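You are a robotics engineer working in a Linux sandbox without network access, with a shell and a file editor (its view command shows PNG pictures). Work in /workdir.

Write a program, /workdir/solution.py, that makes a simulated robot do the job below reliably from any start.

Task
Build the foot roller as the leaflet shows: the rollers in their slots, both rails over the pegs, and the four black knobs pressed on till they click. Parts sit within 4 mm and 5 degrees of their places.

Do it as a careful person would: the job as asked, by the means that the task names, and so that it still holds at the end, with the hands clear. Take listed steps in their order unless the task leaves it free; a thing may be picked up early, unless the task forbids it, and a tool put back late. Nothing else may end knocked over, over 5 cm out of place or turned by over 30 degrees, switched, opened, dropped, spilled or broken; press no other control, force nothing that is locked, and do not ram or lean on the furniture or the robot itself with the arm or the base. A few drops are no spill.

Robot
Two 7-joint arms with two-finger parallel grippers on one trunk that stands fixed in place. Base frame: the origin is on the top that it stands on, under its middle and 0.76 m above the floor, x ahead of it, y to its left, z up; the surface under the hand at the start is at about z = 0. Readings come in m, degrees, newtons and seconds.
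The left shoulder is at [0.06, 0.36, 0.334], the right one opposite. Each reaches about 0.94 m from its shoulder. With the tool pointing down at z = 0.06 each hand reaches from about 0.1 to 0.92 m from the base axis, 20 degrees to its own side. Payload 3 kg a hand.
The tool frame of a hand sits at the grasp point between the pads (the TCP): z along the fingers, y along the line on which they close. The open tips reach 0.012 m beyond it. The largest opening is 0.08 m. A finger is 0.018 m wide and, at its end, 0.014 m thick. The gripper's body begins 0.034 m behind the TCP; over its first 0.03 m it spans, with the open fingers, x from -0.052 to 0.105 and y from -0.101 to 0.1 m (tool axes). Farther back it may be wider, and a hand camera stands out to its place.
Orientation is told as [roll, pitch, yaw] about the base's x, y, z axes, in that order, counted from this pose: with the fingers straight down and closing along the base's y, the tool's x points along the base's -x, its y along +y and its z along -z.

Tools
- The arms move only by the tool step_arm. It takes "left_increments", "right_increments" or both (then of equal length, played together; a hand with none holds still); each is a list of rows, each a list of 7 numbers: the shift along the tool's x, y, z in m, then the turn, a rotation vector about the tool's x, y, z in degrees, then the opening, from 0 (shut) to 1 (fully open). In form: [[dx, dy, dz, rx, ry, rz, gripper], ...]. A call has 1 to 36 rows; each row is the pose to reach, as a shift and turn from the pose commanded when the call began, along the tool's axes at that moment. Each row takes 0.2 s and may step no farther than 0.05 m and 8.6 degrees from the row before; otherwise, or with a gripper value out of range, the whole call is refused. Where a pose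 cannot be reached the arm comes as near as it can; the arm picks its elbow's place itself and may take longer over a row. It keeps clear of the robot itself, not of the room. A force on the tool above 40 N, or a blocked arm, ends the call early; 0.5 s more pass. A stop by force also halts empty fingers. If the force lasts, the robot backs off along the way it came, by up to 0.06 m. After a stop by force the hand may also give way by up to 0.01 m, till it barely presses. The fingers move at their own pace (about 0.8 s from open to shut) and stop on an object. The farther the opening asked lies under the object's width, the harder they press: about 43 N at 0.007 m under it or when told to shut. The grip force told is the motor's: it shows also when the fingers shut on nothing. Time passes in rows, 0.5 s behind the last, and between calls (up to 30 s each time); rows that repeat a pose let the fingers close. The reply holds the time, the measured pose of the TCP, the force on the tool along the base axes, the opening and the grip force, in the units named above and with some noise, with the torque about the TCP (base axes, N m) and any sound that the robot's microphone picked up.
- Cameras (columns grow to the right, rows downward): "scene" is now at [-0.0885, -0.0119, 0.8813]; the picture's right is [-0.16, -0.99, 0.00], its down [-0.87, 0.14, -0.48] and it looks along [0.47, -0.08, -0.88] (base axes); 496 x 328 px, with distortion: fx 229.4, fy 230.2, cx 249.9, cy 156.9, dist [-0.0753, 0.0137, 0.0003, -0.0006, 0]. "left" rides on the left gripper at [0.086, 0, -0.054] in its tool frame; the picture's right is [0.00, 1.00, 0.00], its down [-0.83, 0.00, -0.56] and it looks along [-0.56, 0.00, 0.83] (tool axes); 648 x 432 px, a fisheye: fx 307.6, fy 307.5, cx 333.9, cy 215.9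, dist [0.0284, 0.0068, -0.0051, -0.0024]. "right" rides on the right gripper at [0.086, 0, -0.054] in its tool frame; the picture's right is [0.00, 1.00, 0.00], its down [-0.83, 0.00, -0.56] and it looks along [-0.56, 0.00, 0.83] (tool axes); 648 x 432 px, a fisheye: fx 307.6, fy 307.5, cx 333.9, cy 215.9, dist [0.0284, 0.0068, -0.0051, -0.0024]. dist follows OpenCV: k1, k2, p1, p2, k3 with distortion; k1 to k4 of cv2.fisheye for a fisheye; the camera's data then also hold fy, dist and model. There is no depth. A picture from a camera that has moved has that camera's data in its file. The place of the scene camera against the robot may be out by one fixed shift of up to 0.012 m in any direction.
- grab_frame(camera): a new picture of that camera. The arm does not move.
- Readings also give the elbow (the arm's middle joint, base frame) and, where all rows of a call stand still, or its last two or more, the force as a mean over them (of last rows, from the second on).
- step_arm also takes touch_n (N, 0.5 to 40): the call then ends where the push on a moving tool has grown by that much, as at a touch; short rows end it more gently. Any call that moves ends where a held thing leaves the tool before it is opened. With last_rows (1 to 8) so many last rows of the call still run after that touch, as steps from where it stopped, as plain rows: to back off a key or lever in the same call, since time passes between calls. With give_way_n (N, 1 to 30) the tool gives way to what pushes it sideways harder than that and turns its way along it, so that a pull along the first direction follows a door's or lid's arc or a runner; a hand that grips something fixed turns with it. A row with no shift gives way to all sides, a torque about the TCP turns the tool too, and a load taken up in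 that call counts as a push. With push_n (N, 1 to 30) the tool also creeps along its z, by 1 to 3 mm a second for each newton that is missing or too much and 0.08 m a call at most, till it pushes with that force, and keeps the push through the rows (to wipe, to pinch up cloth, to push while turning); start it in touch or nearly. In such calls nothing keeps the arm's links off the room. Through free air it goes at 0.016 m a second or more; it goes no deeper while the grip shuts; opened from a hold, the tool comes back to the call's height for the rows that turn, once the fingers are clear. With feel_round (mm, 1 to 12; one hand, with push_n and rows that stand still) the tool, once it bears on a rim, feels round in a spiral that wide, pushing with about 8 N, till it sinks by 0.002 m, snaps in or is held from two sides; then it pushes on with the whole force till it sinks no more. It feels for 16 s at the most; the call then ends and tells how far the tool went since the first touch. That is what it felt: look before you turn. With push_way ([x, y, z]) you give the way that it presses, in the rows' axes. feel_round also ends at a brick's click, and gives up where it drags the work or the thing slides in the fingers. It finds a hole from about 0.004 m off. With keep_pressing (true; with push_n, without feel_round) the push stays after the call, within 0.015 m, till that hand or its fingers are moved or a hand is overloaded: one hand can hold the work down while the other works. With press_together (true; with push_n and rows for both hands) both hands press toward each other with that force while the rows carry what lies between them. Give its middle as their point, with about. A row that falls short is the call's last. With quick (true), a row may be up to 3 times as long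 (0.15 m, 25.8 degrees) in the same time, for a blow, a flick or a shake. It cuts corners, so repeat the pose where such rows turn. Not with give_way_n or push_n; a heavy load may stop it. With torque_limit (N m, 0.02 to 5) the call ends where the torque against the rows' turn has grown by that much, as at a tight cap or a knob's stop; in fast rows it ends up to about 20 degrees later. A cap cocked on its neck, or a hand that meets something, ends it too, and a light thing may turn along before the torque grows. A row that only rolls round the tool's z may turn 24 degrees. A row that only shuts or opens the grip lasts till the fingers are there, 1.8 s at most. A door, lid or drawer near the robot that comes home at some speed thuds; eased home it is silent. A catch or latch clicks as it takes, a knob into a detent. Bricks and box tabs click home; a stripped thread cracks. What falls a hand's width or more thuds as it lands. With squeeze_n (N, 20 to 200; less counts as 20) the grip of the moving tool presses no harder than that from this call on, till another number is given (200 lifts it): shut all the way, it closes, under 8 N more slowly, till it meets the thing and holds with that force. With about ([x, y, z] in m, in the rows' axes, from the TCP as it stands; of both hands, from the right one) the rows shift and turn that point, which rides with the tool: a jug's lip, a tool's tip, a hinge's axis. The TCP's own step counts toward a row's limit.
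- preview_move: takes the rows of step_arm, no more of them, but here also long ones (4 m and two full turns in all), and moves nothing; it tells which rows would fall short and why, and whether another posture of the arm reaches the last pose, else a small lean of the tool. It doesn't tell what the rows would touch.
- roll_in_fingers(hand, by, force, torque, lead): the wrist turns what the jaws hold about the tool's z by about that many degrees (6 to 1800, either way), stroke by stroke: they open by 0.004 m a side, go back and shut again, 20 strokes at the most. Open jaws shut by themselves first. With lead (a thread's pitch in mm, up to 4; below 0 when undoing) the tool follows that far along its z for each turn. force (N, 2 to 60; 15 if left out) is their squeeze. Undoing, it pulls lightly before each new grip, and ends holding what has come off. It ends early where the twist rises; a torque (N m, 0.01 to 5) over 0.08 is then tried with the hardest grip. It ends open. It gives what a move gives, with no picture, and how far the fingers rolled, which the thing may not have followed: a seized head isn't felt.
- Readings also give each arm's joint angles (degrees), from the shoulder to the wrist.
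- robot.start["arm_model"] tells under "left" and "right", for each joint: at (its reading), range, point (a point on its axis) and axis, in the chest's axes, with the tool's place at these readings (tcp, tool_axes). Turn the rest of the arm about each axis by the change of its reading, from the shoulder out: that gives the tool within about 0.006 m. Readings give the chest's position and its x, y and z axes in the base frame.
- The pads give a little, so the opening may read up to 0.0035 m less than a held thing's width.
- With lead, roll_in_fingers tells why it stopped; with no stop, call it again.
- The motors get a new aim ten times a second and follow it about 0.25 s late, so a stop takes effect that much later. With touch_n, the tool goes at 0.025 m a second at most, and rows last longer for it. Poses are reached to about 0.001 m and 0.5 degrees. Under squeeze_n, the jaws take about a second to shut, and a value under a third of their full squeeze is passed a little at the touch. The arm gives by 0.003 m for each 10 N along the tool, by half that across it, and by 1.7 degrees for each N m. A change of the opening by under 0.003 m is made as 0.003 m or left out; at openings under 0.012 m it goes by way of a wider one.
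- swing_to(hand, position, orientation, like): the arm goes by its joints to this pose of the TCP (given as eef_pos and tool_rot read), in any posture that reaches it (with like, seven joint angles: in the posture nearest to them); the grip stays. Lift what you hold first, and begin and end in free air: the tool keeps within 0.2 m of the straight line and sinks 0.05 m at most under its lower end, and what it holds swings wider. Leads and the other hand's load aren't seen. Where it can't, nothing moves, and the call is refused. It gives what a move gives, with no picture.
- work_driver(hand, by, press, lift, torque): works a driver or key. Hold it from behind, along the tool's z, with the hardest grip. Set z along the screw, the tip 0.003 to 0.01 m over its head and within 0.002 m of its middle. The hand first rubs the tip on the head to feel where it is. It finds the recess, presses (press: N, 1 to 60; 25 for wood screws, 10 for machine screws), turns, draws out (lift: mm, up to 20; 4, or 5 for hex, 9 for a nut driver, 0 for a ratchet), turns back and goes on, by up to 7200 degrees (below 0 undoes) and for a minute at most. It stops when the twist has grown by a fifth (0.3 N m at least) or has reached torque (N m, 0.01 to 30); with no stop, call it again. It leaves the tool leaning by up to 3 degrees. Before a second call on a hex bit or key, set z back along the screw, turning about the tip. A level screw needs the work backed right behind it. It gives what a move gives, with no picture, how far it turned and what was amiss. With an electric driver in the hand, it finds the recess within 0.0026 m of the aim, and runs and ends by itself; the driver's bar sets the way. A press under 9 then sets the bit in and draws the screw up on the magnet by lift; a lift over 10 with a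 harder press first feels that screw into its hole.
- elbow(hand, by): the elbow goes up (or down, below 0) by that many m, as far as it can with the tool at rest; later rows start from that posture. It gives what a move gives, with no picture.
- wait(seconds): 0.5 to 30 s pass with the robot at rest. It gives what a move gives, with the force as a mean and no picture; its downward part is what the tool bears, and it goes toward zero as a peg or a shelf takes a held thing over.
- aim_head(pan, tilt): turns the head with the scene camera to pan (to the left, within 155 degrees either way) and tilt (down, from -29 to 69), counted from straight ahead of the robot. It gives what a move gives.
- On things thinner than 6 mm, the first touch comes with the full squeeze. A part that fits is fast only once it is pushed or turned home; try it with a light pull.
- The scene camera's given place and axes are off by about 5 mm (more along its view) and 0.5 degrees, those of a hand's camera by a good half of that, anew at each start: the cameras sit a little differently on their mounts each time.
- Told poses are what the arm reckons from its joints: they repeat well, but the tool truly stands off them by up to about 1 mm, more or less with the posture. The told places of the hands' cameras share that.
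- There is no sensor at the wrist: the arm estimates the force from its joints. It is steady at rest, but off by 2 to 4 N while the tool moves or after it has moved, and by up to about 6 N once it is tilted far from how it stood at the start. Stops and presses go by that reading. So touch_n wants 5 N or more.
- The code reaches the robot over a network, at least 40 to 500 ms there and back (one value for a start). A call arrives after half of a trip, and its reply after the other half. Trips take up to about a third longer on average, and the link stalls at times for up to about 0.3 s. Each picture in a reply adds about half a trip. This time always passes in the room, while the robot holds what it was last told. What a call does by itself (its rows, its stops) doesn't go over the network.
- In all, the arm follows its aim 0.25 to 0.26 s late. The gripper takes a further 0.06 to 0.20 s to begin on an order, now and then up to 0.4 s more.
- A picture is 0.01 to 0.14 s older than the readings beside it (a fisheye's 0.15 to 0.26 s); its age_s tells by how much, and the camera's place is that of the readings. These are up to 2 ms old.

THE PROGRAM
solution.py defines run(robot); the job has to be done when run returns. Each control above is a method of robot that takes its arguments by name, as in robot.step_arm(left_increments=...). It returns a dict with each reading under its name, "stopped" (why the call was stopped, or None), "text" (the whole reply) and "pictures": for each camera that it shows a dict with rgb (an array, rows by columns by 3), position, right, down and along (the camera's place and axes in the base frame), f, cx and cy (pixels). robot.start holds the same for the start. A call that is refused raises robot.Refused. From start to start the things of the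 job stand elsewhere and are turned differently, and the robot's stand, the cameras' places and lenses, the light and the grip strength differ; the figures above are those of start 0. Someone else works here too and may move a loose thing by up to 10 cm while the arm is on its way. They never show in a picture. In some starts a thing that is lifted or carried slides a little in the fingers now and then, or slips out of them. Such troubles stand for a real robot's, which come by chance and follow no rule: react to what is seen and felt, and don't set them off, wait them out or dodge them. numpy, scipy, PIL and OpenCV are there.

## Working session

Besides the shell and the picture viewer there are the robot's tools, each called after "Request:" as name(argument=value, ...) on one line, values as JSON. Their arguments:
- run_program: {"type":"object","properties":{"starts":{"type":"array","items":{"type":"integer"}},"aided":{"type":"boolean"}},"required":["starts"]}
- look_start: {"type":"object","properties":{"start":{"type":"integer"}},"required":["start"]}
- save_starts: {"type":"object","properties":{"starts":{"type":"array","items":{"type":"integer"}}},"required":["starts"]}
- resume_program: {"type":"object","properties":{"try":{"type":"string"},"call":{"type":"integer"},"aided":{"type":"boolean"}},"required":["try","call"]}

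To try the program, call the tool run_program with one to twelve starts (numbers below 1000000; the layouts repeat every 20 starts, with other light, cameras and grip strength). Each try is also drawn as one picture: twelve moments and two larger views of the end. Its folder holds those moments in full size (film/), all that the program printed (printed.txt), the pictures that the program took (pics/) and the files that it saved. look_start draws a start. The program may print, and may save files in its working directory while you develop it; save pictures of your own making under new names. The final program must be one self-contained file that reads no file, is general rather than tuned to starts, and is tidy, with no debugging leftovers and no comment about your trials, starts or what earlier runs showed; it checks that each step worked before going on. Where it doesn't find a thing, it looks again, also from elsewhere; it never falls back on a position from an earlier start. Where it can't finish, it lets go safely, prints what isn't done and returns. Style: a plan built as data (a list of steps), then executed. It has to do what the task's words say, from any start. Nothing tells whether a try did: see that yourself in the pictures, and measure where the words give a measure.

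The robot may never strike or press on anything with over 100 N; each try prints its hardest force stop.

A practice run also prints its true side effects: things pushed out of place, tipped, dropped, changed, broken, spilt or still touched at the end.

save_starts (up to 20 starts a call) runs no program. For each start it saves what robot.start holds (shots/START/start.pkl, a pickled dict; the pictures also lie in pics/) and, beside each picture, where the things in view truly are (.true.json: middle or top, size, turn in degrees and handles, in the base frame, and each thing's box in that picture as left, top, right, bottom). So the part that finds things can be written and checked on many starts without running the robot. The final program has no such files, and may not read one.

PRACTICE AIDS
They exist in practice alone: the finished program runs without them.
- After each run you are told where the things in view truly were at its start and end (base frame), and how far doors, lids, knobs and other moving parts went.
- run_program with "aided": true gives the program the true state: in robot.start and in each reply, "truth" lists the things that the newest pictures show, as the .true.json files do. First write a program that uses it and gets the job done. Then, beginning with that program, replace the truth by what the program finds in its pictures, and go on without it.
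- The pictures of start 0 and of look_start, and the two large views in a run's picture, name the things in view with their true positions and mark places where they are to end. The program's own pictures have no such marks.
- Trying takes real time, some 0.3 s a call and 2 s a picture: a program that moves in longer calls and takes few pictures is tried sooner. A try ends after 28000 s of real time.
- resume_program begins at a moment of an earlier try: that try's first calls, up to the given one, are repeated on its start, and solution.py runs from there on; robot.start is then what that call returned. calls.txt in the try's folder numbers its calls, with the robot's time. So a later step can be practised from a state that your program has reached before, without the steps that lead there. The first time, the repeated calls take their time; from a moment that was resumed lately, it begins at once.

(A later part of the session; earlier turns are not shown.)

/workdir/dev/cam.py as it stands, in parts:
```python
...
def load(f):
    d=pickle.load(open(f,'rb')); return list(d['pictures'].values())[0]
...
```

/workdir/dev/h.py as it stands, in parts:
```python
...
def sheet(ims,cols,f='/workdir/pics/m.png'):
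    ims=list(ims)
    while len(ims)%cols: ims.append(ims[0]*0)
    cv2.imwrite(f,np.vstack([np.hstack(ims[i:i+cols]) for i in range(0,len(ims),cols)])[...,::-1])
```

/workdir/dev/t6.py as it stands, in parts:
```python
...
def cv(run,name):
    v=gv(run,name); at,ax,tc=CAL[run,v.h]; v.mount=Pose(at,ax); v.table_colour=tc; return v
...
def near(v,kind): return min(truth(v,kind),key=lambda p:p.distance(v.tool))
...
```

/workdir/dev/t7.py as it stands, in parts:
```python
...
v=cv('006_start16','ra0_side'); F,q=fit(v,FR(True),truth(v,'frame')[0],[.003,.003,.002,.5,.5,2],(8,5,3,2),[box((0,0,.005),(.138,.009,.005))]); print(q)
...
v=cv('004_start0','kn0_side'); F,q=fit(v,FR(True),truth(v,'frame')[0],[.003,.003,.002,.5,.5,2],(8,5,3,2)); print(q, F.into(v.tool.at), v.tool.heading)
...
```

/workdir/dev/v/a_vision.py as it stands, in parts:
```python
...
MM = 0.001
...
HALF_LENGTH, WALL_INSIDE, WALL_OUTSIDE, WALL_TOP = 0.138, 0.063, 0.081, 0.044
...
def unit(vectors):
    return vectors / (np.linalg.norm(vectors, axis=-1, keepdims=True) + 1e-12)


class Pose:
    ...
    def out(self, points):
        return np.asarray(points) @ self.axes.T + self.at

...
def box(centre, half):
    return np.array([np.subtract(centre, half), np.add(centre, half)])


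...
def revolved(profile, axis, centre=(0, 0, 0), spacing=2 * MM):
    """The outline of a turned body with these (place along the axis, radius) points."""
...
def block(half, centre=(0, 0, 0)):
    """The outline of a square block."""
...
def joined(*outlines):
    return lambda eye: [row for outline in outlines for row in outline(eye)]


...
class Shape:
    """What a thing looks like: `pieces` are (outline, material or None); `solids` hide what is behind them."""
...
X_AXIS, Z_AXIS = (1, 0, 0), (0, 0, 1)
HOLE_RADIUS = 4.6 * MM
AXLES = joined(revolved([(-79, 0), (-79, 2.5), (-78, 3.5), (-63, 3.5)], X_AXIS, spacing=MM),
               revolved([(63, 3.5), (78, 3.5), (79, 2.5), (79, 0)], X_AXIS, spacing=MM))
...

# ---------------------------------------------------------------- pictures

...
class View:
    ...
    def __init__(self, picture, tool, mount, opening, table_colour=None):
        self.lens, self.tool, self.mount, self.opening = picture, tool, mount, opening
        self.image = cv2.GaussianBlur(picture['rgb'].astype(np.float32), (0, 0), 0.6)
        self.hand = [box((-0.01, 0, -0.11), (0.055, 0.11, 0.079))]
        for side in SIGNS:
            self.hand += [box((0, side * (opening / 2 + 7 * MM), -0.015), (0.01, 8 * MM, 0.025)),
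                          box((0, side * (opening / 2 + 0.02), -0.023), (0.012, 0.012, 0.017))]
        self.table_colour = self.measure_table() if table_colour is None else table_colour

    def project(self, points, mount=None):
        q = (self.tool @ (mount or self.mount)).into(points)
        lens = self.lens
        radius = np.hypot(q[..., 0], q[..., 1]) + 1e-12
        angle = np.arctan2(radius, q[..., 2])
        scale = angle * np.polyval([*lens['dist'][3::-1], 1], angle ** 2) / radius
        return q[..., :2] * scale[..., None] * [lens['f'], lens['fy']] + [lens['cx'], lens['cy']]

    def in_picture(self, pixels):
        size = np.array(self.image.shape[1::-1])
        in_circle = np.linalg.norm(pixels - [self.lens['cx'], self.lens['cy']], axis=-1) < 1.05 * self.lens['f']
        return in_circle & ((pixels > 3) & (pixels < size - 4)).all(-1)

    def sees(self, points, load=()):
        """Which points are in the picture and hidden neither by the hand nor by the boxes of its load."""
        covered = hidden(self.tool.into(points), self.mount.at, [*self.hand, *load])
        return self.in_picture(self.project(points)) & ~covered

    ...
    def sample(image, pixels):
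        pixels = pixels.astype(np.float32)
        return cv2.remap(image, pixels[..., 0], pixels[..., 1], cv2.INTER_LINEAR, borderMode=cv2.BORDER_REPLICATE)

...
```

```bash
cd /workdir; cat dev/h.py; echo ------; cat dev/t5.py; echo ------; cat dev/t6.py; echo -----; cat dev/base.py; echo -----; cat dev/aided2.py
```

```text
import sys,pickle,glob,os,time,json
import numpy as np,cv2
np.set_printoptions(precision=2,suppress=True,linewidth=200)
exec(''.join(open(f).read() for f in sorted(glob.glob('/workdir/dev/v/[a-y]_*.py'))))
M0=Pose([0.086,0,-0.054],Rotation.from_matrix(np.array([[0,1,0],[-0.8268,0,-0.5625],[-0.5625,0,0.8268]]).T).as_matrix())
def tp(d,h): return Pose(d[h+'_eef_pos'],Rotation.from_euler('xyz',d[h+'_tool_rot'],degrees=True).as_matrix()@np.diag([-1.,1,-1]))
def gv(run,name,mount=None,tc=None):
    d=pickle.load(open(f'/workdir/runs/{run}/{name}.pkl','rb')); h=list(d['pictures'])[0]
    v=View(d['pictures'][h],tp(d,h),mount or M0,d[h+'_opening'],tc); v.d=d; v.h=h; return v
def truth(v,name):
    T=v.d['truth']; T=T['things'] if isinstance(T,dict) else T
    name={'rail':'keeper rail','knob':'press knob','frame':'foot roller frame'}.get(name,name)
    return [level(*t['centre'][:2],0 if 'frame' in name else t['centre'][2],wrap(t['yaw']+90,180)) for t in T if t['name']==name]
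def overlay(v,items,s=2,crop=None):
    im=cv2.resize(np.clip(v.lens['rgb']*1.4,0,255).astype(np.uint8),None,fx=s,fy=s,interpolation=cv2.INTER_CUBIC); allp=[]
    for shape,pose,load in items:
        for P,px,n,mat in trace(v,shape,pose,v.mount,load):
            if not len(P): continue
            off,w=v.edges(px,n,3,mat); allp.append(px)
            for p,nn,o,ww in zip(px,n,off,w):
                a=tuple(int(round(x*16)) for x in (p+0.5)*s-0.5); b=tuple(int(round(x*16)) for x in (p+nn*o+0.5)*s-0.5)
                if ww>0.2: cv2.line(im,a,b,(255,255,0),1,cv2.LINE_AA,4)
                cv2.circle(im,a,14,(0,255,255) if ww>0.2 else (255,0,255),-1,cv2.LINE_AA,4)
    im=im[::-1,::-1]
    if crop: x,y,w,h=[int(c*s) for c in crop]; im=im[y:y+h,x:x+w]
    return np.ascontiguousarray(im)
def sheet(ims,cols,f='/workdir/pics/m.png'):
    ims=list(ims)
    while len(ims)%cols: ims.append(ims[0]*0)
    cv2.imwrite(f,np.vstack([np.hstack(ims[i:i+cols]) for i in range(0,len(ims),cols)])[...,::-1])
------
from h import *
PEGS=joined(*[revolved([(45,4),(63,4),(67,2.5),(67,0)],Z_AXIS,(a*PEG_X,b*PEG_Y,0)) for a in SIGNS for b in SIGNS])
WALLS=[box((0,s*PEG_Y,.02),(.137,.008,.0215)) for s in SIGNS]
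def FR(rollers=False): return Shape(((wall_top(-1),None),(wall_top(1),None),(frame_body,None),(PEGS,None)),WALLS+([box((0,0,.038),(.122,.06,.012))] if rollers else []))
def calib(views,F,rollers=False):
    m=views[0].mount; S=FR(rollers)
    for pads,reaches in (([],(14,10,6,4)),(views,(6,4,3,2,2))):
        def scene(x):
            mm=m.nudged(x[6:]); return [(v,S,F.nudged(x[:6]),mm,()) for v in views]+[(v,Shape(((finger_pads(v.opening),None),)),v.tool,mm,None) for v in pads]
        x,q=adjust(scene,[.01,.01,.0005,.2,.2,2,.005,.005,.005,.4,.4,.4],reaches); F,m=F.nudged(x[:6]),m.nudged(x[6:])
    return F,m,np.r_[0,0,F.at[2],x[3:]],q
if __name__=='__main__':
  CAL={}
  for run in sorted(os.listdir('../runs')):
    if run[:3] not in ('004','006','007'): continue
    for h in ('right','left'):
        if run[:3]=='007': names=[h+'_'+n for n in ('over','cal0','cal1','cal2')]
        else: names=(['over'] if h=='right' and run[:3]=='006' else [])+[f'cal{h[0].upper()}{k}' for k in range(3)]
        views=[gv(run,n) for n in names]; F=truth(views[-1],'frame')[0]; t=time.time()
        F2,m,x,q=calib(views,F,run[:3]!='007' and h=='left'); CAL[run,h]=(m.at,m.axes,views[0].table_colour)
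        print(run,h[0],'F',x[:3]*1000,x[3:6],'m',m.at*1000,x[9:],'q %.2f %.2f'%(np.mean(q),min(q)),np.array(q[-len(views):]),'%.1fs'%(time.time()-t))
  pickle.dump(CAL,open('cal.pkl','wb'))
------
from h import *
CAL=pickle.load(open('cal.pkl','rb'))
def cv(run,name):
    v=gv(run,name); at,ax,tc=CAL[run,v.h]; v.mount=Pose(at,ax); v.table_colour=tc; return v
RO=['beaded roller']*2+['knobbly roller']*2+['ribbed roller']*2
def near(v,kind): return min(truth(v,kind),key=lambda p:p.distance(v.tool))
def rel(a,b):
    d=a.inverse()@b; return np.r_[d.at*1000,Rotation.from_matrix(d.axes).as_rotvec(degrees=True)]
if __name__=='__main__':
  ims=[]
  for run in ['006_start16','006_start4','006_start7','006_start11']:
    for name,kind in [(f'ro{k}_{w}',RO[k]) for k in (0,2,4) for w in ('pre','above')]+[('ra0_pre','rail'),('ra0_side','rail'),('kn2_pre','knob'),('kn2_side','knob')]:
        if not os.path.exists(f'../runs/{run}/{name}.pkl'): continue
        v=cv(run,name); T=near(v,kind); t=time.time()
        P,q=fit(v,SHAPES[kind],T,[.005,.005,.002,.01,2 if kind!='knob' else .01,3 if kind!='knob' else .01],(12,8,5,4,3))
        print(run[4:],name,rel(T,P),np.array(q),'%.2f'%(time.time()-t))
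        if run=='006_start16' and name not in('ro0_pre','ro2_pre'): ims.append(overlay(v,[(SHAPES[kind],P,())],2,(224,0,180,432)))
  sheet(ims,4)
-----
import numpy as np, pickle, json
from scipy.spatial.transform import Rotation as Rot
R0=np.diag([-1.,1.,-1.])
def rpy2R(r): return Rot.from_euler('xyz',r,degrees=True).as_matrix()@R0
class Bot:
    def __init__(s,robot):
        s.r=robot; s.last=robot.start; s.g={h:min(1,robot.start[h+'_opening']/0.08) for h in('left','right')}; s.n=0
    def pose(s,h): return np.array(s.last[h+'_eef_pos']), rpy2R(s.last[h+'_tool_rot'])
    def rows(s,h,p,rpy,g=None,step=0.04,hold=0):
        p0,Ra=s.pose(h); Rb=rpy2R(rpy)
        d=Ra.T@(np.array(p)-p0); rv=Rot.from_matrix(Ra.T@Rb).as_rotvec(degrees=True)
        n=int(max(1,np.ceil(np.linalg.norm(d)/step),np.ceil(np.linalg.norm(rv)/8)))
        if g is not None: s.g[h]=g/0.08
        return [[*map(float,d*min(1,k/n)),*map(float,rv*min(1,k/n)),float(s.g[h])] for k in range(1,n+1+hold)]
    def move(s,h,p,rpy,g=None,step=0.04,hold=0,**kw):
        s.last=s.r.step_arm(**{h+'_increments':s.rows(h,p,rpy,g,step,hold)},**kw)
        s.show(h,p); return s.last
    def show(s,h,p=None):
        L=s.last
        print(h,'t',L['t'],'want',None if p is None else np.round(p,4),'got',L[h+'_eef_pos'],L[h+'_tool_rot'],'F',L[h+'_wrist_force'],'T',L[h+'_wrist_torque'],'op',L[h+'_opening'],L[h+'_grip_force'],'J',L[h+'_joint angles'],'stop',L['stopped'],list(L.get('pictures',{})))
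    def snap(s,c,name):
        r=s.r.grab_frame(camera=c)
        pickle.dump({**s.last,**r},open(f'{name}.pkl','wb')); print('SNAP',name); return r
def things(r,name): 
    T=r['truth']
    if isinstance(T,dict): T=T['things']
    return [t for t in T if t['name']==name]
-----
import numpy as np, pickle, json
from scipy.spatial.transform import Rotation as Rot
R0=np.diag([-1.,1.,-1.])
def rpy2R(r): return Rot.from_euler('xyz',r,degrees=True).as_matrix()@R0
class Bot:
    def __init__(s,robot):
        s.r=robot; s.last=robot.start; s.g={h:min(1,robot.start[h+'_opening']/0.08) for h in('left','right')}; s.n=0
    def pose(s,h): return np.array(s.last[h+'_eef_pos']), rpy2R(s.last[h+'_tool_rot'])
    def rows(s,h,p,rpy,g=None,step=0.04,hold=0):
        p0,Ra=s.pose(h); Rb=rpy2R(rpy)
        d=Ra.T@(np.array(p)-p0); rv=Rot.from_matrix(Ra.T@Rb).as_rotvec(degrees=True)
        n=int(max(1,np.ceil(np.linalg.norm(d)/step),np.ceil(np.linalg.norm(rv)/8)))
        if g is not None: s.g[h]=g/0.08
        return [[*map(float,d*min(1,k/n)),*map(float,rv*min(1,k/n)),float(s.g[h])] for k in range(1,n+1+hold)]
    def move(s,h,p,rpy,g=None,step=0.04,hold=0,**kw):
        s.last=s.r.step_arm(**{h+'_increments':s.rows(h,p,rpy,g,step,hold)},**kw)
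        s.show(h,p); return s.last
    def show(s,h,p=None):
        L=s.last
        print(h,'t',L['t'],'want',None if p is None else np.round(p,4),'got',L[h+'_eef_pos'],L[h+'_tool_rot'],'F',L[h+'_wrist_force'],'T',L[h+'_wrist_torque'],'op',L[h+'_opening'],L[h+'_grip_force'],'J',L[h+'_joint angles'],'stop',L['stopped'],list(L.get('pictures',{})))
    def snap(s,c,name):
        r=s.r.grab_frame(camera=c)
        pickle.dump({**s.last,**r},open(f'{name}.pkl','wb')); print('SNAP',name); return r
def things(r,name): 
    T=r['truth']
    if isinstance(T,dict): T=T['things']
    return [t for t in T if t['name']==name]
from scipy.optimize import least_squares
PARK={'left':[0.42,0.52,0.38],'right':[0.42,-0.52,0.38]}
def run(robot):
    b=Bot(robot); AM=robot.start['arm_model']
    def fk(h,q):
        m=AM[h]; R=np.eye(3); t=np.zeros(3)
        for i in range(7):
            p=np.array(m['point'][i]); a=np.array(m['axis'][i]); a=a/np.linalg.norm(a)
            Ri=Rot.from_rotvec(a*np.radians(q[i]-m['at'][i])).as_matrix(); t=t+R@(p-Ri@p); R=R@Ri
        return R@np.array(m['tcp'])+t+[0,0,0.334],R@np.array(m['tool_axes']).T
    def ik(h,p,ya,q0):
        lo,hi=np.array(AM[h]['range']).T; R=rpy2R([0,0,ya]); q0=np.array(q0,float)
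        def f(q):
            pp,RR=fk(h,q); return np.r_[(pp-p)*1000,Rot.from_matrix(RR@R.T).as_rotvec(degrees=True)*3,0.02*(q-q0)*[0,0,1,0,2,0,0]]
        r=least_squares(f,np.clip(q0,lo+3.1,hi-3.1),bounds=(lo+3,hi-3),max_nfev=60); print('IK',r.x.round(0),np.linalg.norm(r.fun[:6]).round(2)); return r.x
    def snd():
        for l in b.last['text'].split('\n'):
            if not any(l.startswith(k) for k in ('t:','left_','right_','chest','head','stops so','stopped in')) and 'joints allow' not in l: print('   >>',l)
    def swing(h,p,ya,q0):
        q=ik(h,np.array(p),ya,q0)
        try: b.last=robot.swing_to(hand=h,position=[float(x) for x in p],orientation=[0,0,float((ya+180)%360-180)],like=[float(x) for x in q]); b.show(h,p); snd()
        except robot.Refused as e: print('REFUSED',e)
    W={}
    def see(c,name):
        r=b.snap(c,name); T=r['truth']
        for n in ['foot roller frame','beaded roller','knobbly roller','ribbed roller','keeper rail','press knob','left foot roller parts tray','right foot roller parts tray']:
            ts=things(r,n); old=W.setdefault(n,[])
            fresh=not old
            for t in ts:
                if fresh: old.append(t); continue
                k=min(range(len(old)),key=lambda k:np.linalg.norm(np.subtract(old[k]['centre'],t['centre'])))
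                if np.linalg.norm(np.subtract(old[k]['centre'],t['centre']))>0.003 and not (n==cur[0]): print('MOVED',n,old[k]['centre'],t['centre'],old[k]['yaw'],t['yaw'],t['tilt'])
                if n!=cur[0] or not cur[1]: old[k]=t
        return r
    cur=[None,False]
    def near(r,n,p):
        ts=things(r,n)
        return min(ts,key=lambda t:np.linalg.norm(np.subtract(t['centre'],p))) if ts else None
    def held(r,n,h,tag):
        p,R=b.pose(h); t=near(r,n,p)
        if t is None: print('HELD',tag,'none'); return np.zeros(3)
        d=np.array(t['centre'])-p; print('HELD',tag,n,(d*1000).round(1),'yaw',t['yaw'],'tilt',t['tilt'],'op',b.last[h+'_opening'],t['centre']); return d
    for h in ('left','right'):
        p,_=b.pose(h); b.move(h,[p[0],p[1],0.36],[0,0,0]); b.move(h,PARK[h],[0,0,0])
    S=see('scene','s0')
    def fr(u,v,z):
        F=W['foot roller frame'][0]; fc=F['centre']; a=F['yaw']+90
        c,s=np.cos(np.radians(a)),np.sin(np.radians(a)); return np.array([fc[0]+u*c-v*s,fc[1]+u*s+v*c,z])
    A=lambda:W['foot roller frame'][0]['yaw']+90
    h='right'
    b.move(h,[0.4,-0.3,0.35],[0,0,0]); b.move(h,[0.24,-0.06,0.33],[0,0,0],hold=1); S=see(h,'over')
    for k,y in enumerate([0,175,90]):
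        if k==1: b.move(h,fr(0,0,0.18),[0,0,A()+90])
        b.move(h,fr(0,0,0.18),[0,0,A()+y],hold=1); see(h,f'calR{k}')
    def pick(h,k,name,T,tag,yawf,zg,g):
        cur[:]=[name,False]
        b.move(h,[*T['centre'][:2],0.12],[0,0,yawf(T)],g=g,hold=1); r=see(h,f'{tag}_hover')
        T2=near(r,name,T['centre']); print('PICK',tag,T['centre'],T2['centre'],T2['yaw'],T2['tilt']); T=T2; x,y,z=T['centre']; ya=yawf(T)
        b.move(h,[x,y,0.06],[0,0,ya],hold=1)
        if k%2==0: see(h,f'{tag}_pre')
        b.move(h,[x,y,z+zg],[0,0,ya],step=0.01,touch_n=10); snd()
        b.move(h,[x,y,z+zg],[0,0,ya],g=0.0,hold=3); snd()
        b.move(h,[x,y,0.11],[0,0,ya],hold=1); snd(); cur[1]=True
        return b.last[h+'_opening']>0.008
    plan=[('beaded roller',0,-0.5),('beaded roller',1,0.5),('knobbly roller',0,-1.5),('knobbly roller',1,1.5),('ribbed roller',0,-2.5),('ribbed roller',1,2.5)]
    for k,(name,i,slot) in enumerate(plan):
        T=sorted(things(S,name),key=lambda t:t['centre'][0])[i]
        ok=pick(h,k,name,T,f'ro{k}',lambda T:(T['yaw']+90)%180,0.004,0.036)
        b.move(h,fr(slot*0.0436,0,0.11),[0,0,A()+90]); snd()
        b.move(h,fr(slot*0.0436,0,0.09),[0,0,A()+90],hold=1); snd(); r=see(h,f'ro{k}_above'); d=held(r,name,h,f'ro{k}')
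        if b.last[h+'_opening']<0.008: print('LOST'); b.move(h,fr(0,0,0.15),[0,0,A()+90],g=0.08,hold=1); see(h,f'ro{k}_lost'); continue
        b.move(h,fr(slot*0.0436,0,0.052)-d,[0,0,A()+90],hold=1)
        b.move(h,fr(slot*0.0436,0,0.036)-d,[0,0,A()+90],step=0.004,touch_n=8); snd()
        p,_=b.pose(h)
        b.move(h,p,[0,0,A()+90],g=0.033,hold=2); snd()
        b.move(h,fr(slot*0.0436,0,0.12),[0,0,A()+90],step=0.02); snd()
    b.move(h,fr(0,0,0.18),[0,0,A()+90],g=0.08,hold=1); see(h,'rollers_done')
    b.move(h,[0.4,-0.3,0.3],[0,0,0]); b.move(h,PARK[h],[0,0,0])
    h='left'
    b.move(h,[0.4,0.2,0.3],[0,0,0])
    for k,y in enumerate([-170,-90,0]):
        b.move(h,fr(0,0,0.18),[0,0,A()+y],hold=1); see(h,f'calL{k}')
    def still(h,n=2,**kw):
        b.last=robot.step_arm(**{h+'_increments':[[0,0,0,0,0,0,b.g[h]]]*n},**kw); b.show(h); snd()
    for k,T in enumerate(sorted(things(S,'keeper rail'),key=lambda t:-t['centre'][1])):
        v=[0.072,-0.072][k]; name='keeper rail'
        ok=pick(h,k,name,T,f'ra{k}',lambda T:T['yaw']%180-90,0.005,0.034)
        b.move(h,fr(0,v+0.03*np.sign(v),0.11),[0,0,A()],hold=1); snd(); r=see(h,f'ra{k}_side'); d=held(r,name,h,f'ra{k}')
        if b.last[h+'_opening']<0.008: print('LOST'); b.move(h,fr(0,0,0.15),[0,0,A()],g=0.08,hold=1); see(h,f'ra{k}_lost'); continue
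        b.move(h,fr(0,v,0.077)-d,[0,0,A()],hold=1); snd()
        b.move(h,fr(0,v,0.046)-d,[0,0,A()],step=0.004,touch_n=8); snd()
        if k==0: still(h,push_n=12,feel_round=3)
        else: still(h,n=15,push_n=12,give_way_n=4)
        p,_=b.pose(h)
        b.move(h,p,[0,0,A()],g=0.028,hold=2); snd()
        b.move(h,fr(0,v,0.13),[0,0,A()],step=0.02,hold=1); snd(); r=see(h,f'ra{k}_after'); held(r,name,h,'after')
    b.move(h,fr(0,0,0.18),[0,0,A()-90],g=0.08,hold=1); see(h,'rails_done')
    b.move(h,[0.4,0.2,0.3],[0,0,0]); b.move(h,PARK[h],[0,0,0])
    h='right'; name='press knob'
    FL=[15,15,0,160,150,0,-40]; NO=[40,5,0,150,0,25,-30]
    for k,T in enumerate(sorted(things(S,name),key=lambda t:t['centre'][0])):
        x,y,z=T['centre']; u,v=[(-1,-1),(-1,1),(1,-1),(1,1)][k]; u*=0.0872; v*=0.072
        R=np.hypot(x-0.06,y+0.36); ya=-90 if R>0.25 else -135
        if k==0: b.move(h,[0.4,-0.25,0.25],[0,0,0])
        if R<0.33: swing(h,[0.33,-0.25,0.18],ya,FL)
        else: swing(h,[0.38,-0.27,0.18],-80,[15,0,0,155,0,25,95]); ya=-80
        ok=pick(h,k,name,T,f'kn{k}',lambda T:ya,0.008,0.04)
        P=fr(u,v,0.11); 
        if k==0: yp=-90
        else: yp=A()+90*np.sign(v)*1 if v>0 else A()+0; swing(h,[0.35,-0.15,0.18],yp,NO)
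        b.move(h,P,[0,0,yp],hold=1); snd(); r=see(h,f'kn{k}_side'); d=held(r,name,h,f'kn{k}')
        if b.last[h+'_opening']<0.008: print('LOST'); b.move(h,fr(0,0,0.15),[0,0,yp],g=0.08,hold=1); see(h,f'kn{k}_lost'); continue
        b.move(h,fr(u,v,0.082)-d,[0,0,yp],hold=1); snd()
        b.move(h,fr(u,v,0.062)-d,[0,0,yp],step=0.004,touch_n=8); snd()
        still(h,push_n=30,feel_round=3)
        p,_=b.pose(h)
        b.move(h,p,[0,0,yp],g=0.03,hold=2); snd()
        b.move(h,fr(u,v,0.14),[0,0,yp],step=0.02,hold=1); snd()
    b.move(h,fr(0,0,0.18),[0,0,A()+90],g=0.08,hold=1); see(h,'all_done')
    b.move(h,[0.4,-0.3,0.3],[0,0,0]); b.move(h,PARK[h],[0,0,0])
```

```bash
cd /workdir; cat dev/t7.py; cat dev/kin.py | head -50; ls runs runs/006_start16 runs/007_start101; python -c "
import pickle
d=pickle.load(open('runs/006_start16/kn2_side.pkl','rb'))
print([k for k in d]); print(d['text']); 
import json
T=d['truth']; T=T['things'] if isinstance(T,dict) else T
for t in T: print(t)
p=list(d['pictures'].values())[0]; print({k:(v if k!='rgb' else v.shape) for k,v in p.items()})
"
```

```text
from t6 import *
from t5 import FR
def rect(v,centre,axis,hs,hr,res=.0001,g=1.8):
    eye=v.camera.at if hasattr(v,'camera') else (v.tool@v.mount).at
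    d=eye-centre; d-=axis*(d@axis); side=unit(np.cross(axis,d))
    s,r=np.meshgrid(np.arange(-hs,hs,res),np.arange(-hr,hr,res))
    im=v.sample(v.lens['rgb'].astype(np.float32),v.project(centre+s[...,None]*axis+r[...,None]*side))
    im=np.clip(im*g,0,255).astype(np.uint8)
    for k in range(0,im.shape[1],20):
        for j in range(0,im.shape[0],20): cv2.circle(im,(k,j),2 if (k-round(hs/res))%100==0 and (j-round(hr/res))%100==0 else 1,(0,255,255),-1)
    return im
ims=[]
v=cv('006_start16','ra0_side'); F,q=fit(v,FR(True),truth(v,'frame')[0],[.003,.003,.002,.5,.5,2],(8,5,3,2),[box((0,0,.005),(.138,.009,.005))]); print(q)
for u in (-.022,-.066): ims.append(rect(v,F.out([u,0,.038]),F.axes[:,1],.086,.02))
v=cv('004_start0','kn0_side'); F,q=fit(v,FR(True),truth(v,'frame')[0],[.003,.003,.002,.5,.5,2],(8,5,3,2)); print(q, F.into(v.tool.at), v.tool.heading)
v=cv('006_start16','calL2'); F,q=fit(v,FR(True),truth(v,'frame')[0],[.003,.003,.002,.5,.5,2],(8,5,3,2)); print(q)
for u in (-.11,-.066): ims.append(rect(v,F.out([u,0,.038]),F.axes[:,1],.086,.02,g=2.2))
sheet(ims,1)
import numpy as np,pickle,json
from scipy.spatial.transform import Rotation as Rot
from scipy.optimize import least_squares
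from base import rpy2R
S=pickle.load(open('../shots/0/start.pkl','rb')); AM=S['arm_model']
def fk(h,q):
    m=AM[h]; R=np.eye(3); t=np.zeros(3); pts=[]
    for i in range(7):
        p=np.array(m['point'][i]); a=np.array(m['axis'][i]); a=a/np.linalg.norm(a)
        pts.append(R@p+t+[0,0,0.334])
        Ri=Rot.from_rotvec(a*np.radians(q[i]-m['at'][i])).as_matrix()
        t=t+R@(p-Ri@p); R=R@Ri
    return R@np.array(m['tcp'])+t+[0,0,0.334],R@np.array(m['tool_axes']).T,np.array(pts)
def ik(h,p,R,q0,w=0):
    lo,hi=np.array(AM[h]['range']).T
    def f(q):
        pp,RR,_=fk(h,q); return np.r_[(pp-p)*1000,Rot.from_matrix(RR@R.T).as_rotvec(degrees=True)*3,w*(q-q0)]
    r=least_squares(f,np.clip(q0,lo+2.1,hi-2.1),bounds=(lo+2,hi-2),max_nfev=60); return r.x,np.linalg.norm(r.fun[:6])
if __name__=='__main__':
    for s in range(20):
        K={tuple(t['centre']) for c in ['scene','left','right'] for t in json.load(open(f'../shots/{s}/pics/000_{c}.true.json'))['things'] if t['name']=='press knob'}
        print(s,' '.join('(%.3f,%.3f R%.2f L%.2f)'%(k[0],k[1],np.hypot(k[0]-.06,k[1]+.36),np.hypot(k[0]-.06,k[1]-.36)) for k in sorted(K)))
    rng=np.random.default_rng(0); lo,hi=np.array(AM['right']['range']).T
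    np.set_printoptions(precision=2,suppress=True,linewidth=200)
    for p in ([0.21,-0.32,0.022],[0.25,-0.413,0.022]):
        print(p); out=[]
        for k in range(60):
            q,e=ik('right',np.array(p),rpy2R([0,0,170]),rng.uniform(lo,hi))
            if e<0.5: out.append((q,fk('right',q)[2]))
        for q,P in sorted(out,key=lambda o:o[1][3][1])[::2]: print(q.round(0),'elbow',P[3],'wrist',P[4])
runs:
002_start1
003_start0
004_start0
005_start0
006_start11
006_start16
006_start4
006_start7
007_start0
007_start101
007_start102
007_start103
007_start105
007_start106
008_start0

runs/006_start16:
all_done.pkl
calL0.pkl
calL1.pkl
calL2.pkl
calR0.pkl
calR1.pkl
calR2.pkl
calls.txt
film
film.png
kn0_hover.pkl
kn0_lost.pkl
kn0_pre.pkl
kn0_side.pkl
kn1_hover.pkl
kn1_lost.pkl
kn1_side.pkl
kn2_hover.pkl
kn2_pre.pkl
kn2_side.pkl
kn3_hover.pkl
kn3_side.pkl
over.pkl
pics
printed.txt
ra0_after.pkl
ra0_hover.pkl
ra0_pre.pkl
ra0_side.pkl
ra1_after.pkl
ra1_hover.pkl
ra1_side.pkl
rails_done.pkl
ro0_above.pkl
ro0_hover.pkl
ro0_pre.pkl
ro1_above.pkl
ro1_hover.pkl
ro2_above.pkl
ro2_hover.pkl
ro2_pre.pkl
ro3_above.pkl
ro3_hover.pkl
ro4_above.pkl
ro4_hover.pkl
ro4_pre.pkl
ro5_above.pkl
ro5_hover.pkl
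rollers_done.pkl
s0.pkl
solution.py

runs/007_start101:
calls.txt
film
film.png
left_cal0.pkl
left_cal1.pkl
left_cal2.pkl
left_over.pkl
pics
printed.txt
right_cal0.pkl
right_cal1.pkl
right_cal2.pkl
right_over.pkl
solution.py
['stopped', 'text', 't', 'left_eef_pos', 'left_tool_rot', 'left_wrist_force', 'left_wrist_torque', 'left_opening', 'left_grip_force', 'left_joint angles', 'left_elbow', 'right_eef_pos', 'right_tool_rot', 'right_wrist_force', 'right_wrist_torque', 'right_opening', 'right_grip_force', 'right_joint angles', 'right_elbow', "right joints allow a turn about the tool's z of", 'chest position', 'chest axes', 'head pan, tilt', 'stops so far', 'truth', 'pictures', 'taken']
taken
{'name': 'foot roller frame', 'centre': [0.309, -0.122, 0.034], 'size': [0.162, 0.276, 0.067], 'yaw': -97.0, 'tilt': 0, 'foot_top_z': [0.0, 0.067]}
{'name': 'ribbed roller', 'centre': [0.201, -0.109, 0.038], 'size': [0.028, 0.028, 0.158], 'yaw': -7.0, 'tilt': 90, 'foot_top_z': [0.021, 0.056]}
{'name': 'knobbly roller', 'centre': [0.245, -0.114, 0.038], 'size': [0.028, 0.028, 0.158], 'yaw': 173.0, 'tilt': 90, 'foot_top_z': [0.021, 0.056]}
{'name': 'beaded roller', 'centre': [0.287, -0.12, 0.038], 'size': [0.028, 0.028, 0.158], 'yaw': 173.0, 'tilt': 90, 'foot_top_z': [0.019, 0.058]}
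{'name': 'beaded roller', 'centre': [0.332, -0.126, 0.038], 'size': [0.028, 0.028, 0.158], 'yaw': -7.0, 'tilt': 90, 'foot_top_z': [0.021, 0.056]}
{'name': 'knobbly roller', 'centre': [0.374, -0.131, 0.038], 'size': [0.028, 0.028, 0.158], 'yaw': 173.0, 'tilt': 90, 'foot_top_z': [0.021, 0.056]}
{'name': 'ribbed roller', 'centre': [0.419, -0.138, 0.038], 'size': [0.028, 0.028, 0.158], 'yaw': 173.0, 'tilt': 90, 'foot_top_z': [0.021, 0.056]}
{'name': 'keeper rail', 'centre': [0.319, -0.051, 0.049], 'size': [0.018, 0.276, 0.01], 'yaw': -97.0, 'tilt': 0, 'foot_top_z': [0.044, 0.054]}
{'name': 'keeper rail', 'centre': [0.3, -0.194, 0.049], 'size': [0.018, 0.276, 0.01], 'yaw': -97.0, 'tilt': 0, 'foot_top_z': [0.044, 0.054]}
{'name': 'press knob', 'centre': [0.25, -0.413, 0.014], 'size': [0.019, 0.019, 0.02], 'yaw': -90.0, 'tilt': 0, 'foot_top_z': [0.004, 0.025]}
{'name': 'press knob', 'centre': [0.31, -0.413, 0.014], 'size': [0.019, 0.019, 0.02], 'yaw': -90.0, 'tilt': 0, 'foot_top_z': [0.004, 0.025]}
{'name': 'press knob', 'centre': [0.387, -0.204, 0.103], 'size': [0.019, 0.019, 0.02], 'yaw': -7.0, 'tilt': 0, 'foot_top_z': [0.092, 0.113]}
{'name': 'press knob', 'centre': [0.43, -0.413, 0.014], 'size': [0.019, 0.019, 0.02], 'yaw': -90.0, 'tilt': 0, 'foot_top_z': [0.004, 0.025]}
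{'name': 'right foot roller parts tray', 'centre': [0.34, -0.353, 0.008], 'size': [0.2, 0.3, 0.016], 'yaw': -90.0, 'tilt': 0, 'foot_top_z': [0.0, 0.016]}
{'name': 'foot roller leaflet', 'centre': [0.665, -0.153, 0.133], 'size': [0.42, 0.193, 0.265], 'yaw': -90.0, 'tilt': 0, 'foot_top_z': [0.0, 0.265]}
{'name': 'table box left latch', 'centre': [0.287, -0.527, 0.119], 'handles': [[0.287, -0.528, 0.111]], 'moves': 'turns', 'axis': [-1.0, -0.02, 0.0], 'pivot': [0.287, -0.534, 0.138], 'now': 148.0, 'shut_open': [0.0, 150.0]}
{'position': array([ 0.2999, -0.1939,  0.1648]), 'right': array([0.1237, 0.9923, 0.0065]), 'down': array([ 0.8195, -0.1059,  0.5633]), 'along': array([ 0.5596, -0.0644, -0.8263]), 'f': 307.6, 'cx': 333.9, 'cy': 215.9, 'fy': 307.5, 'dist': array([ 0.0284,  0.0068, -0.0051, -0.0024]), 'model': 'fisheye', 'age_s': 0.184, 'rgb': (432, 648, 3)}
```

View /workdir/start0/pics/000_scene.png

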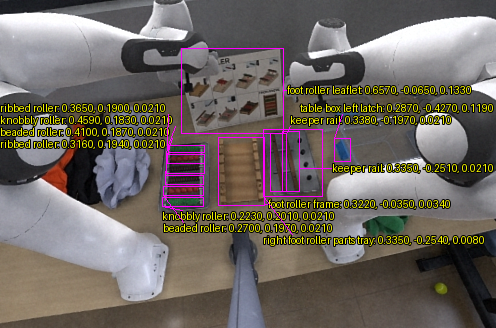

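```bash
cd /workdir/dev; cat > t8.py <<'E'
from t6 import *
def rect(v,centre,axis,hs,hr,res=.0001,g=2.2):
    eye=(v.tool@v.mount).at
    d=unit(eye-centre); side=unit(np.cross(axis,d)); up=np.cross(d,side)
    s,r=np.meshgrid(np.arange(-hs,hs,res),np.arange(-hr,hr,res))
    im=v.sample(v.lens['rgb'].astype(np.float32),v.project(centre+s[...,None]*side-r[...,None]*up))
    im=np.clip(im*g,0,255).astype(np.uint8)
    for k in range(0,im.shape[1],20):
        for j in range(0,im.shape[0],20): cv2.circle(im,(k,j),2 if (k-round(hs/res))%100==0 and (j-round(hr/res))%100==0 else 1,(0,255,255),-1)
    print(np.degrees(np.arcsin(d[2])),np.linalg.norm(eye-centre))
    return im
ims=[]
for run,name in [('006_start16','kn2_pre'),('006_start16','kn2_side'),('006_start16','kn3_hover'),('006_start4','kn2_pre'),('006_start4','kn3_side'),('006_start7','kn2_pre')]:
    v=cv(run,name); T=near(v,'knob'); ims.append(rect(v,T.at,np.array([0,0,1.]),.02,.02))
sheet(ims,3)
E
OMP_NUM_THREADS=1 python t8.py
```

```text
49.15333749556503 0.13606003368365505
35.55517738001769 0.1094095550687075
61.652880803185724 0.18535020011072478
49.355520382788654 0.1365348473044496
37.00766159393549 0.11006221865273554
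50.438439566034695 0.13702174662431893
```

View /workdir/pics/m.png

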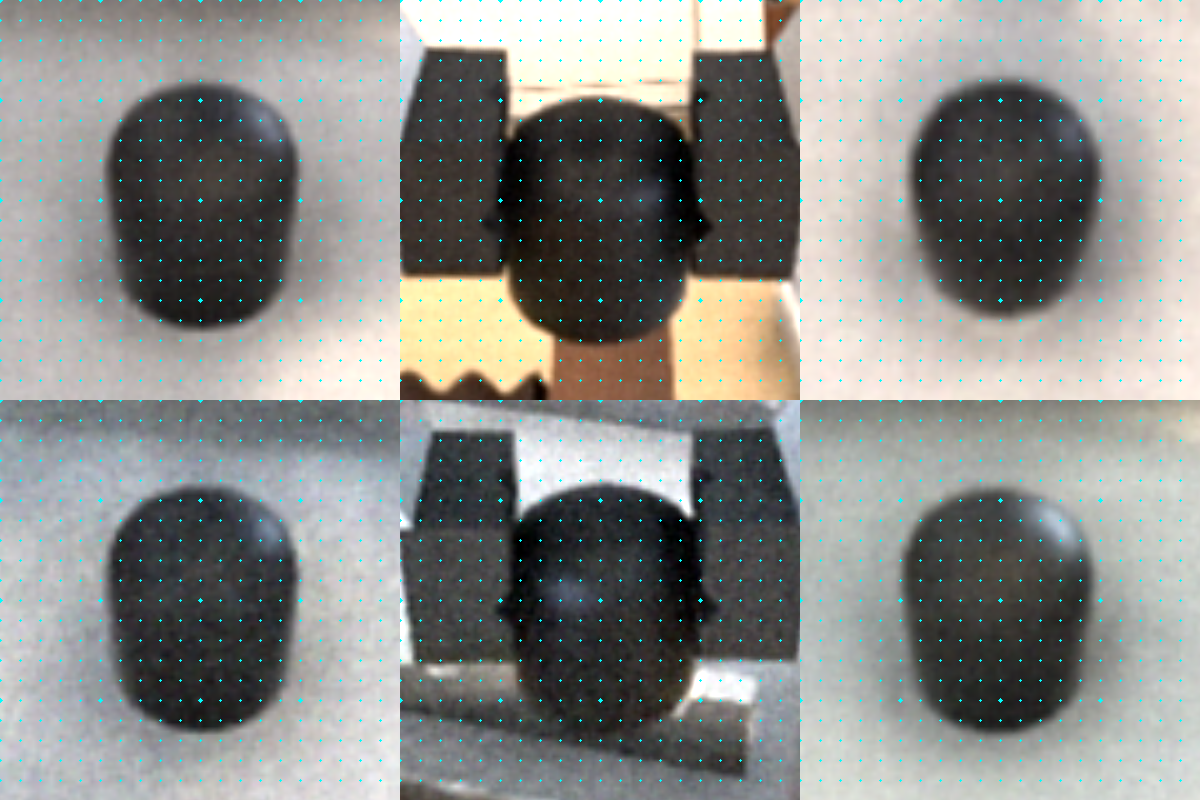

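```bash
cd /workdir/dev; python - <<'E'
s=open('v/a_vision.py').read()
a=s.index("AXLES = joined("); b=s.index("# ---------------------------------------------------------------- pictures")
s=s[:a]+'''AXLES = joined(revolved([(-79, 0), (-79, 3), (-78, 4), (-63, 4)], X_AXIS, spacing=MM),
               revolved([(63, 4), (78, 4), (79, 3), (79, 0)], X_AXIS, spacing=MM))
BEADS = joined(*[revolved([(-14 * np.cos(a), 14 * np.sin(a)) for a in np.radians(np.arange(30, 151, 15))],
                          X_AXIS, (k * 0.024, 0, 0), 3 * MM) for k in range(-2, 3)])
KNOBBLES = revolved([(-60, 0), (-60, 11.5), (-54, 13), (54, 13), (60, 11.5), (60, 0)], X_AXIS)
RIBS = revolved([(-60, 0), (-60, 13.5), (60, 13.5), (60, 0)], X_AXIS)
KNOB = revolved([(-10.3, 0), (-10.3, 8.6), (5, 9.5), (7.6, 8.8), (9.5, 6.9), (10.3, 4.3), (10.3, 0)], Z_AXIS,
                spacing=MM)
ROLLER_CORE = (box((0, 0, 0), (0.059, 8 * MM, 8 * MM)),)
SHAPES = {
    'beaded roller': Shape(((BEADS, 'red'), (AXLES, 'grey')), ROLLER_CORE),
    'knobbly roller': Shape(((KNOBBLES, 'green'), (AXLES, 'grey')), ROLLER_CORE),
    'ribbed roller': Shape(((RIBS, 'dark wood'), (AXLES, 'grey')), ROLLER_CORE),
    'rail': Shape(((block(np.array([HALF_LENGTH, 9 * MM, 5 * MM])), 'red wood'), (rail_holes, 'red wood'))),
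    'knob': Shape(((KNOB, 'black'),)),
}


'''+s[b:]
s=s.replace("self.hand = [box((-0.01, 0, -0.11), (0.055, 0.11, 0.079))]","self.hand = [box((0, 0, -0.113), (0.025, 0.11, 0.079))]")
open('v/a_vision.py','w').write(s)
E
cat > t9.py <<'E'
from t6 import *
ims=[]
for run,name in [('006_start16','over'),('006_start16','ro2_above'),('006_start16','ra0_side'),('006_start16','kn2_side')]:
    v=cv(run,name); im=np.clip(v.lens['rgb']*1.5,0,255).astype(np.uint8)
    cam=v.tool@v.mount
    a,b=np.meshgrid(np.radians(np.arange(-70,70,1.5)),np.radians(np.arange(-60,60,1.5)))
    r=np.hypot(a,b)+1e-9; P=cam.out(.3*np.stack([np.sin(r)*a/r,np.sin(r)*b/r,np.cos(r)],-1)).reshape(-1,3)
    px=v.project(P); hid=~v.sees(P)&v.in_picture(px)
    for p in px[hid]: cv2.circle(im,tuple(int(round(c)) for c in p),1,(255,0,255),-1)
    ims.append(im[::-1,::-1])
sheet(ims,2)
E
OMP_NUM_THREADS=1 python t9.py; grep -m3 "stop None" ../runs/006_start16/printed.txt | cut -c 200-
```

```text
one []
```

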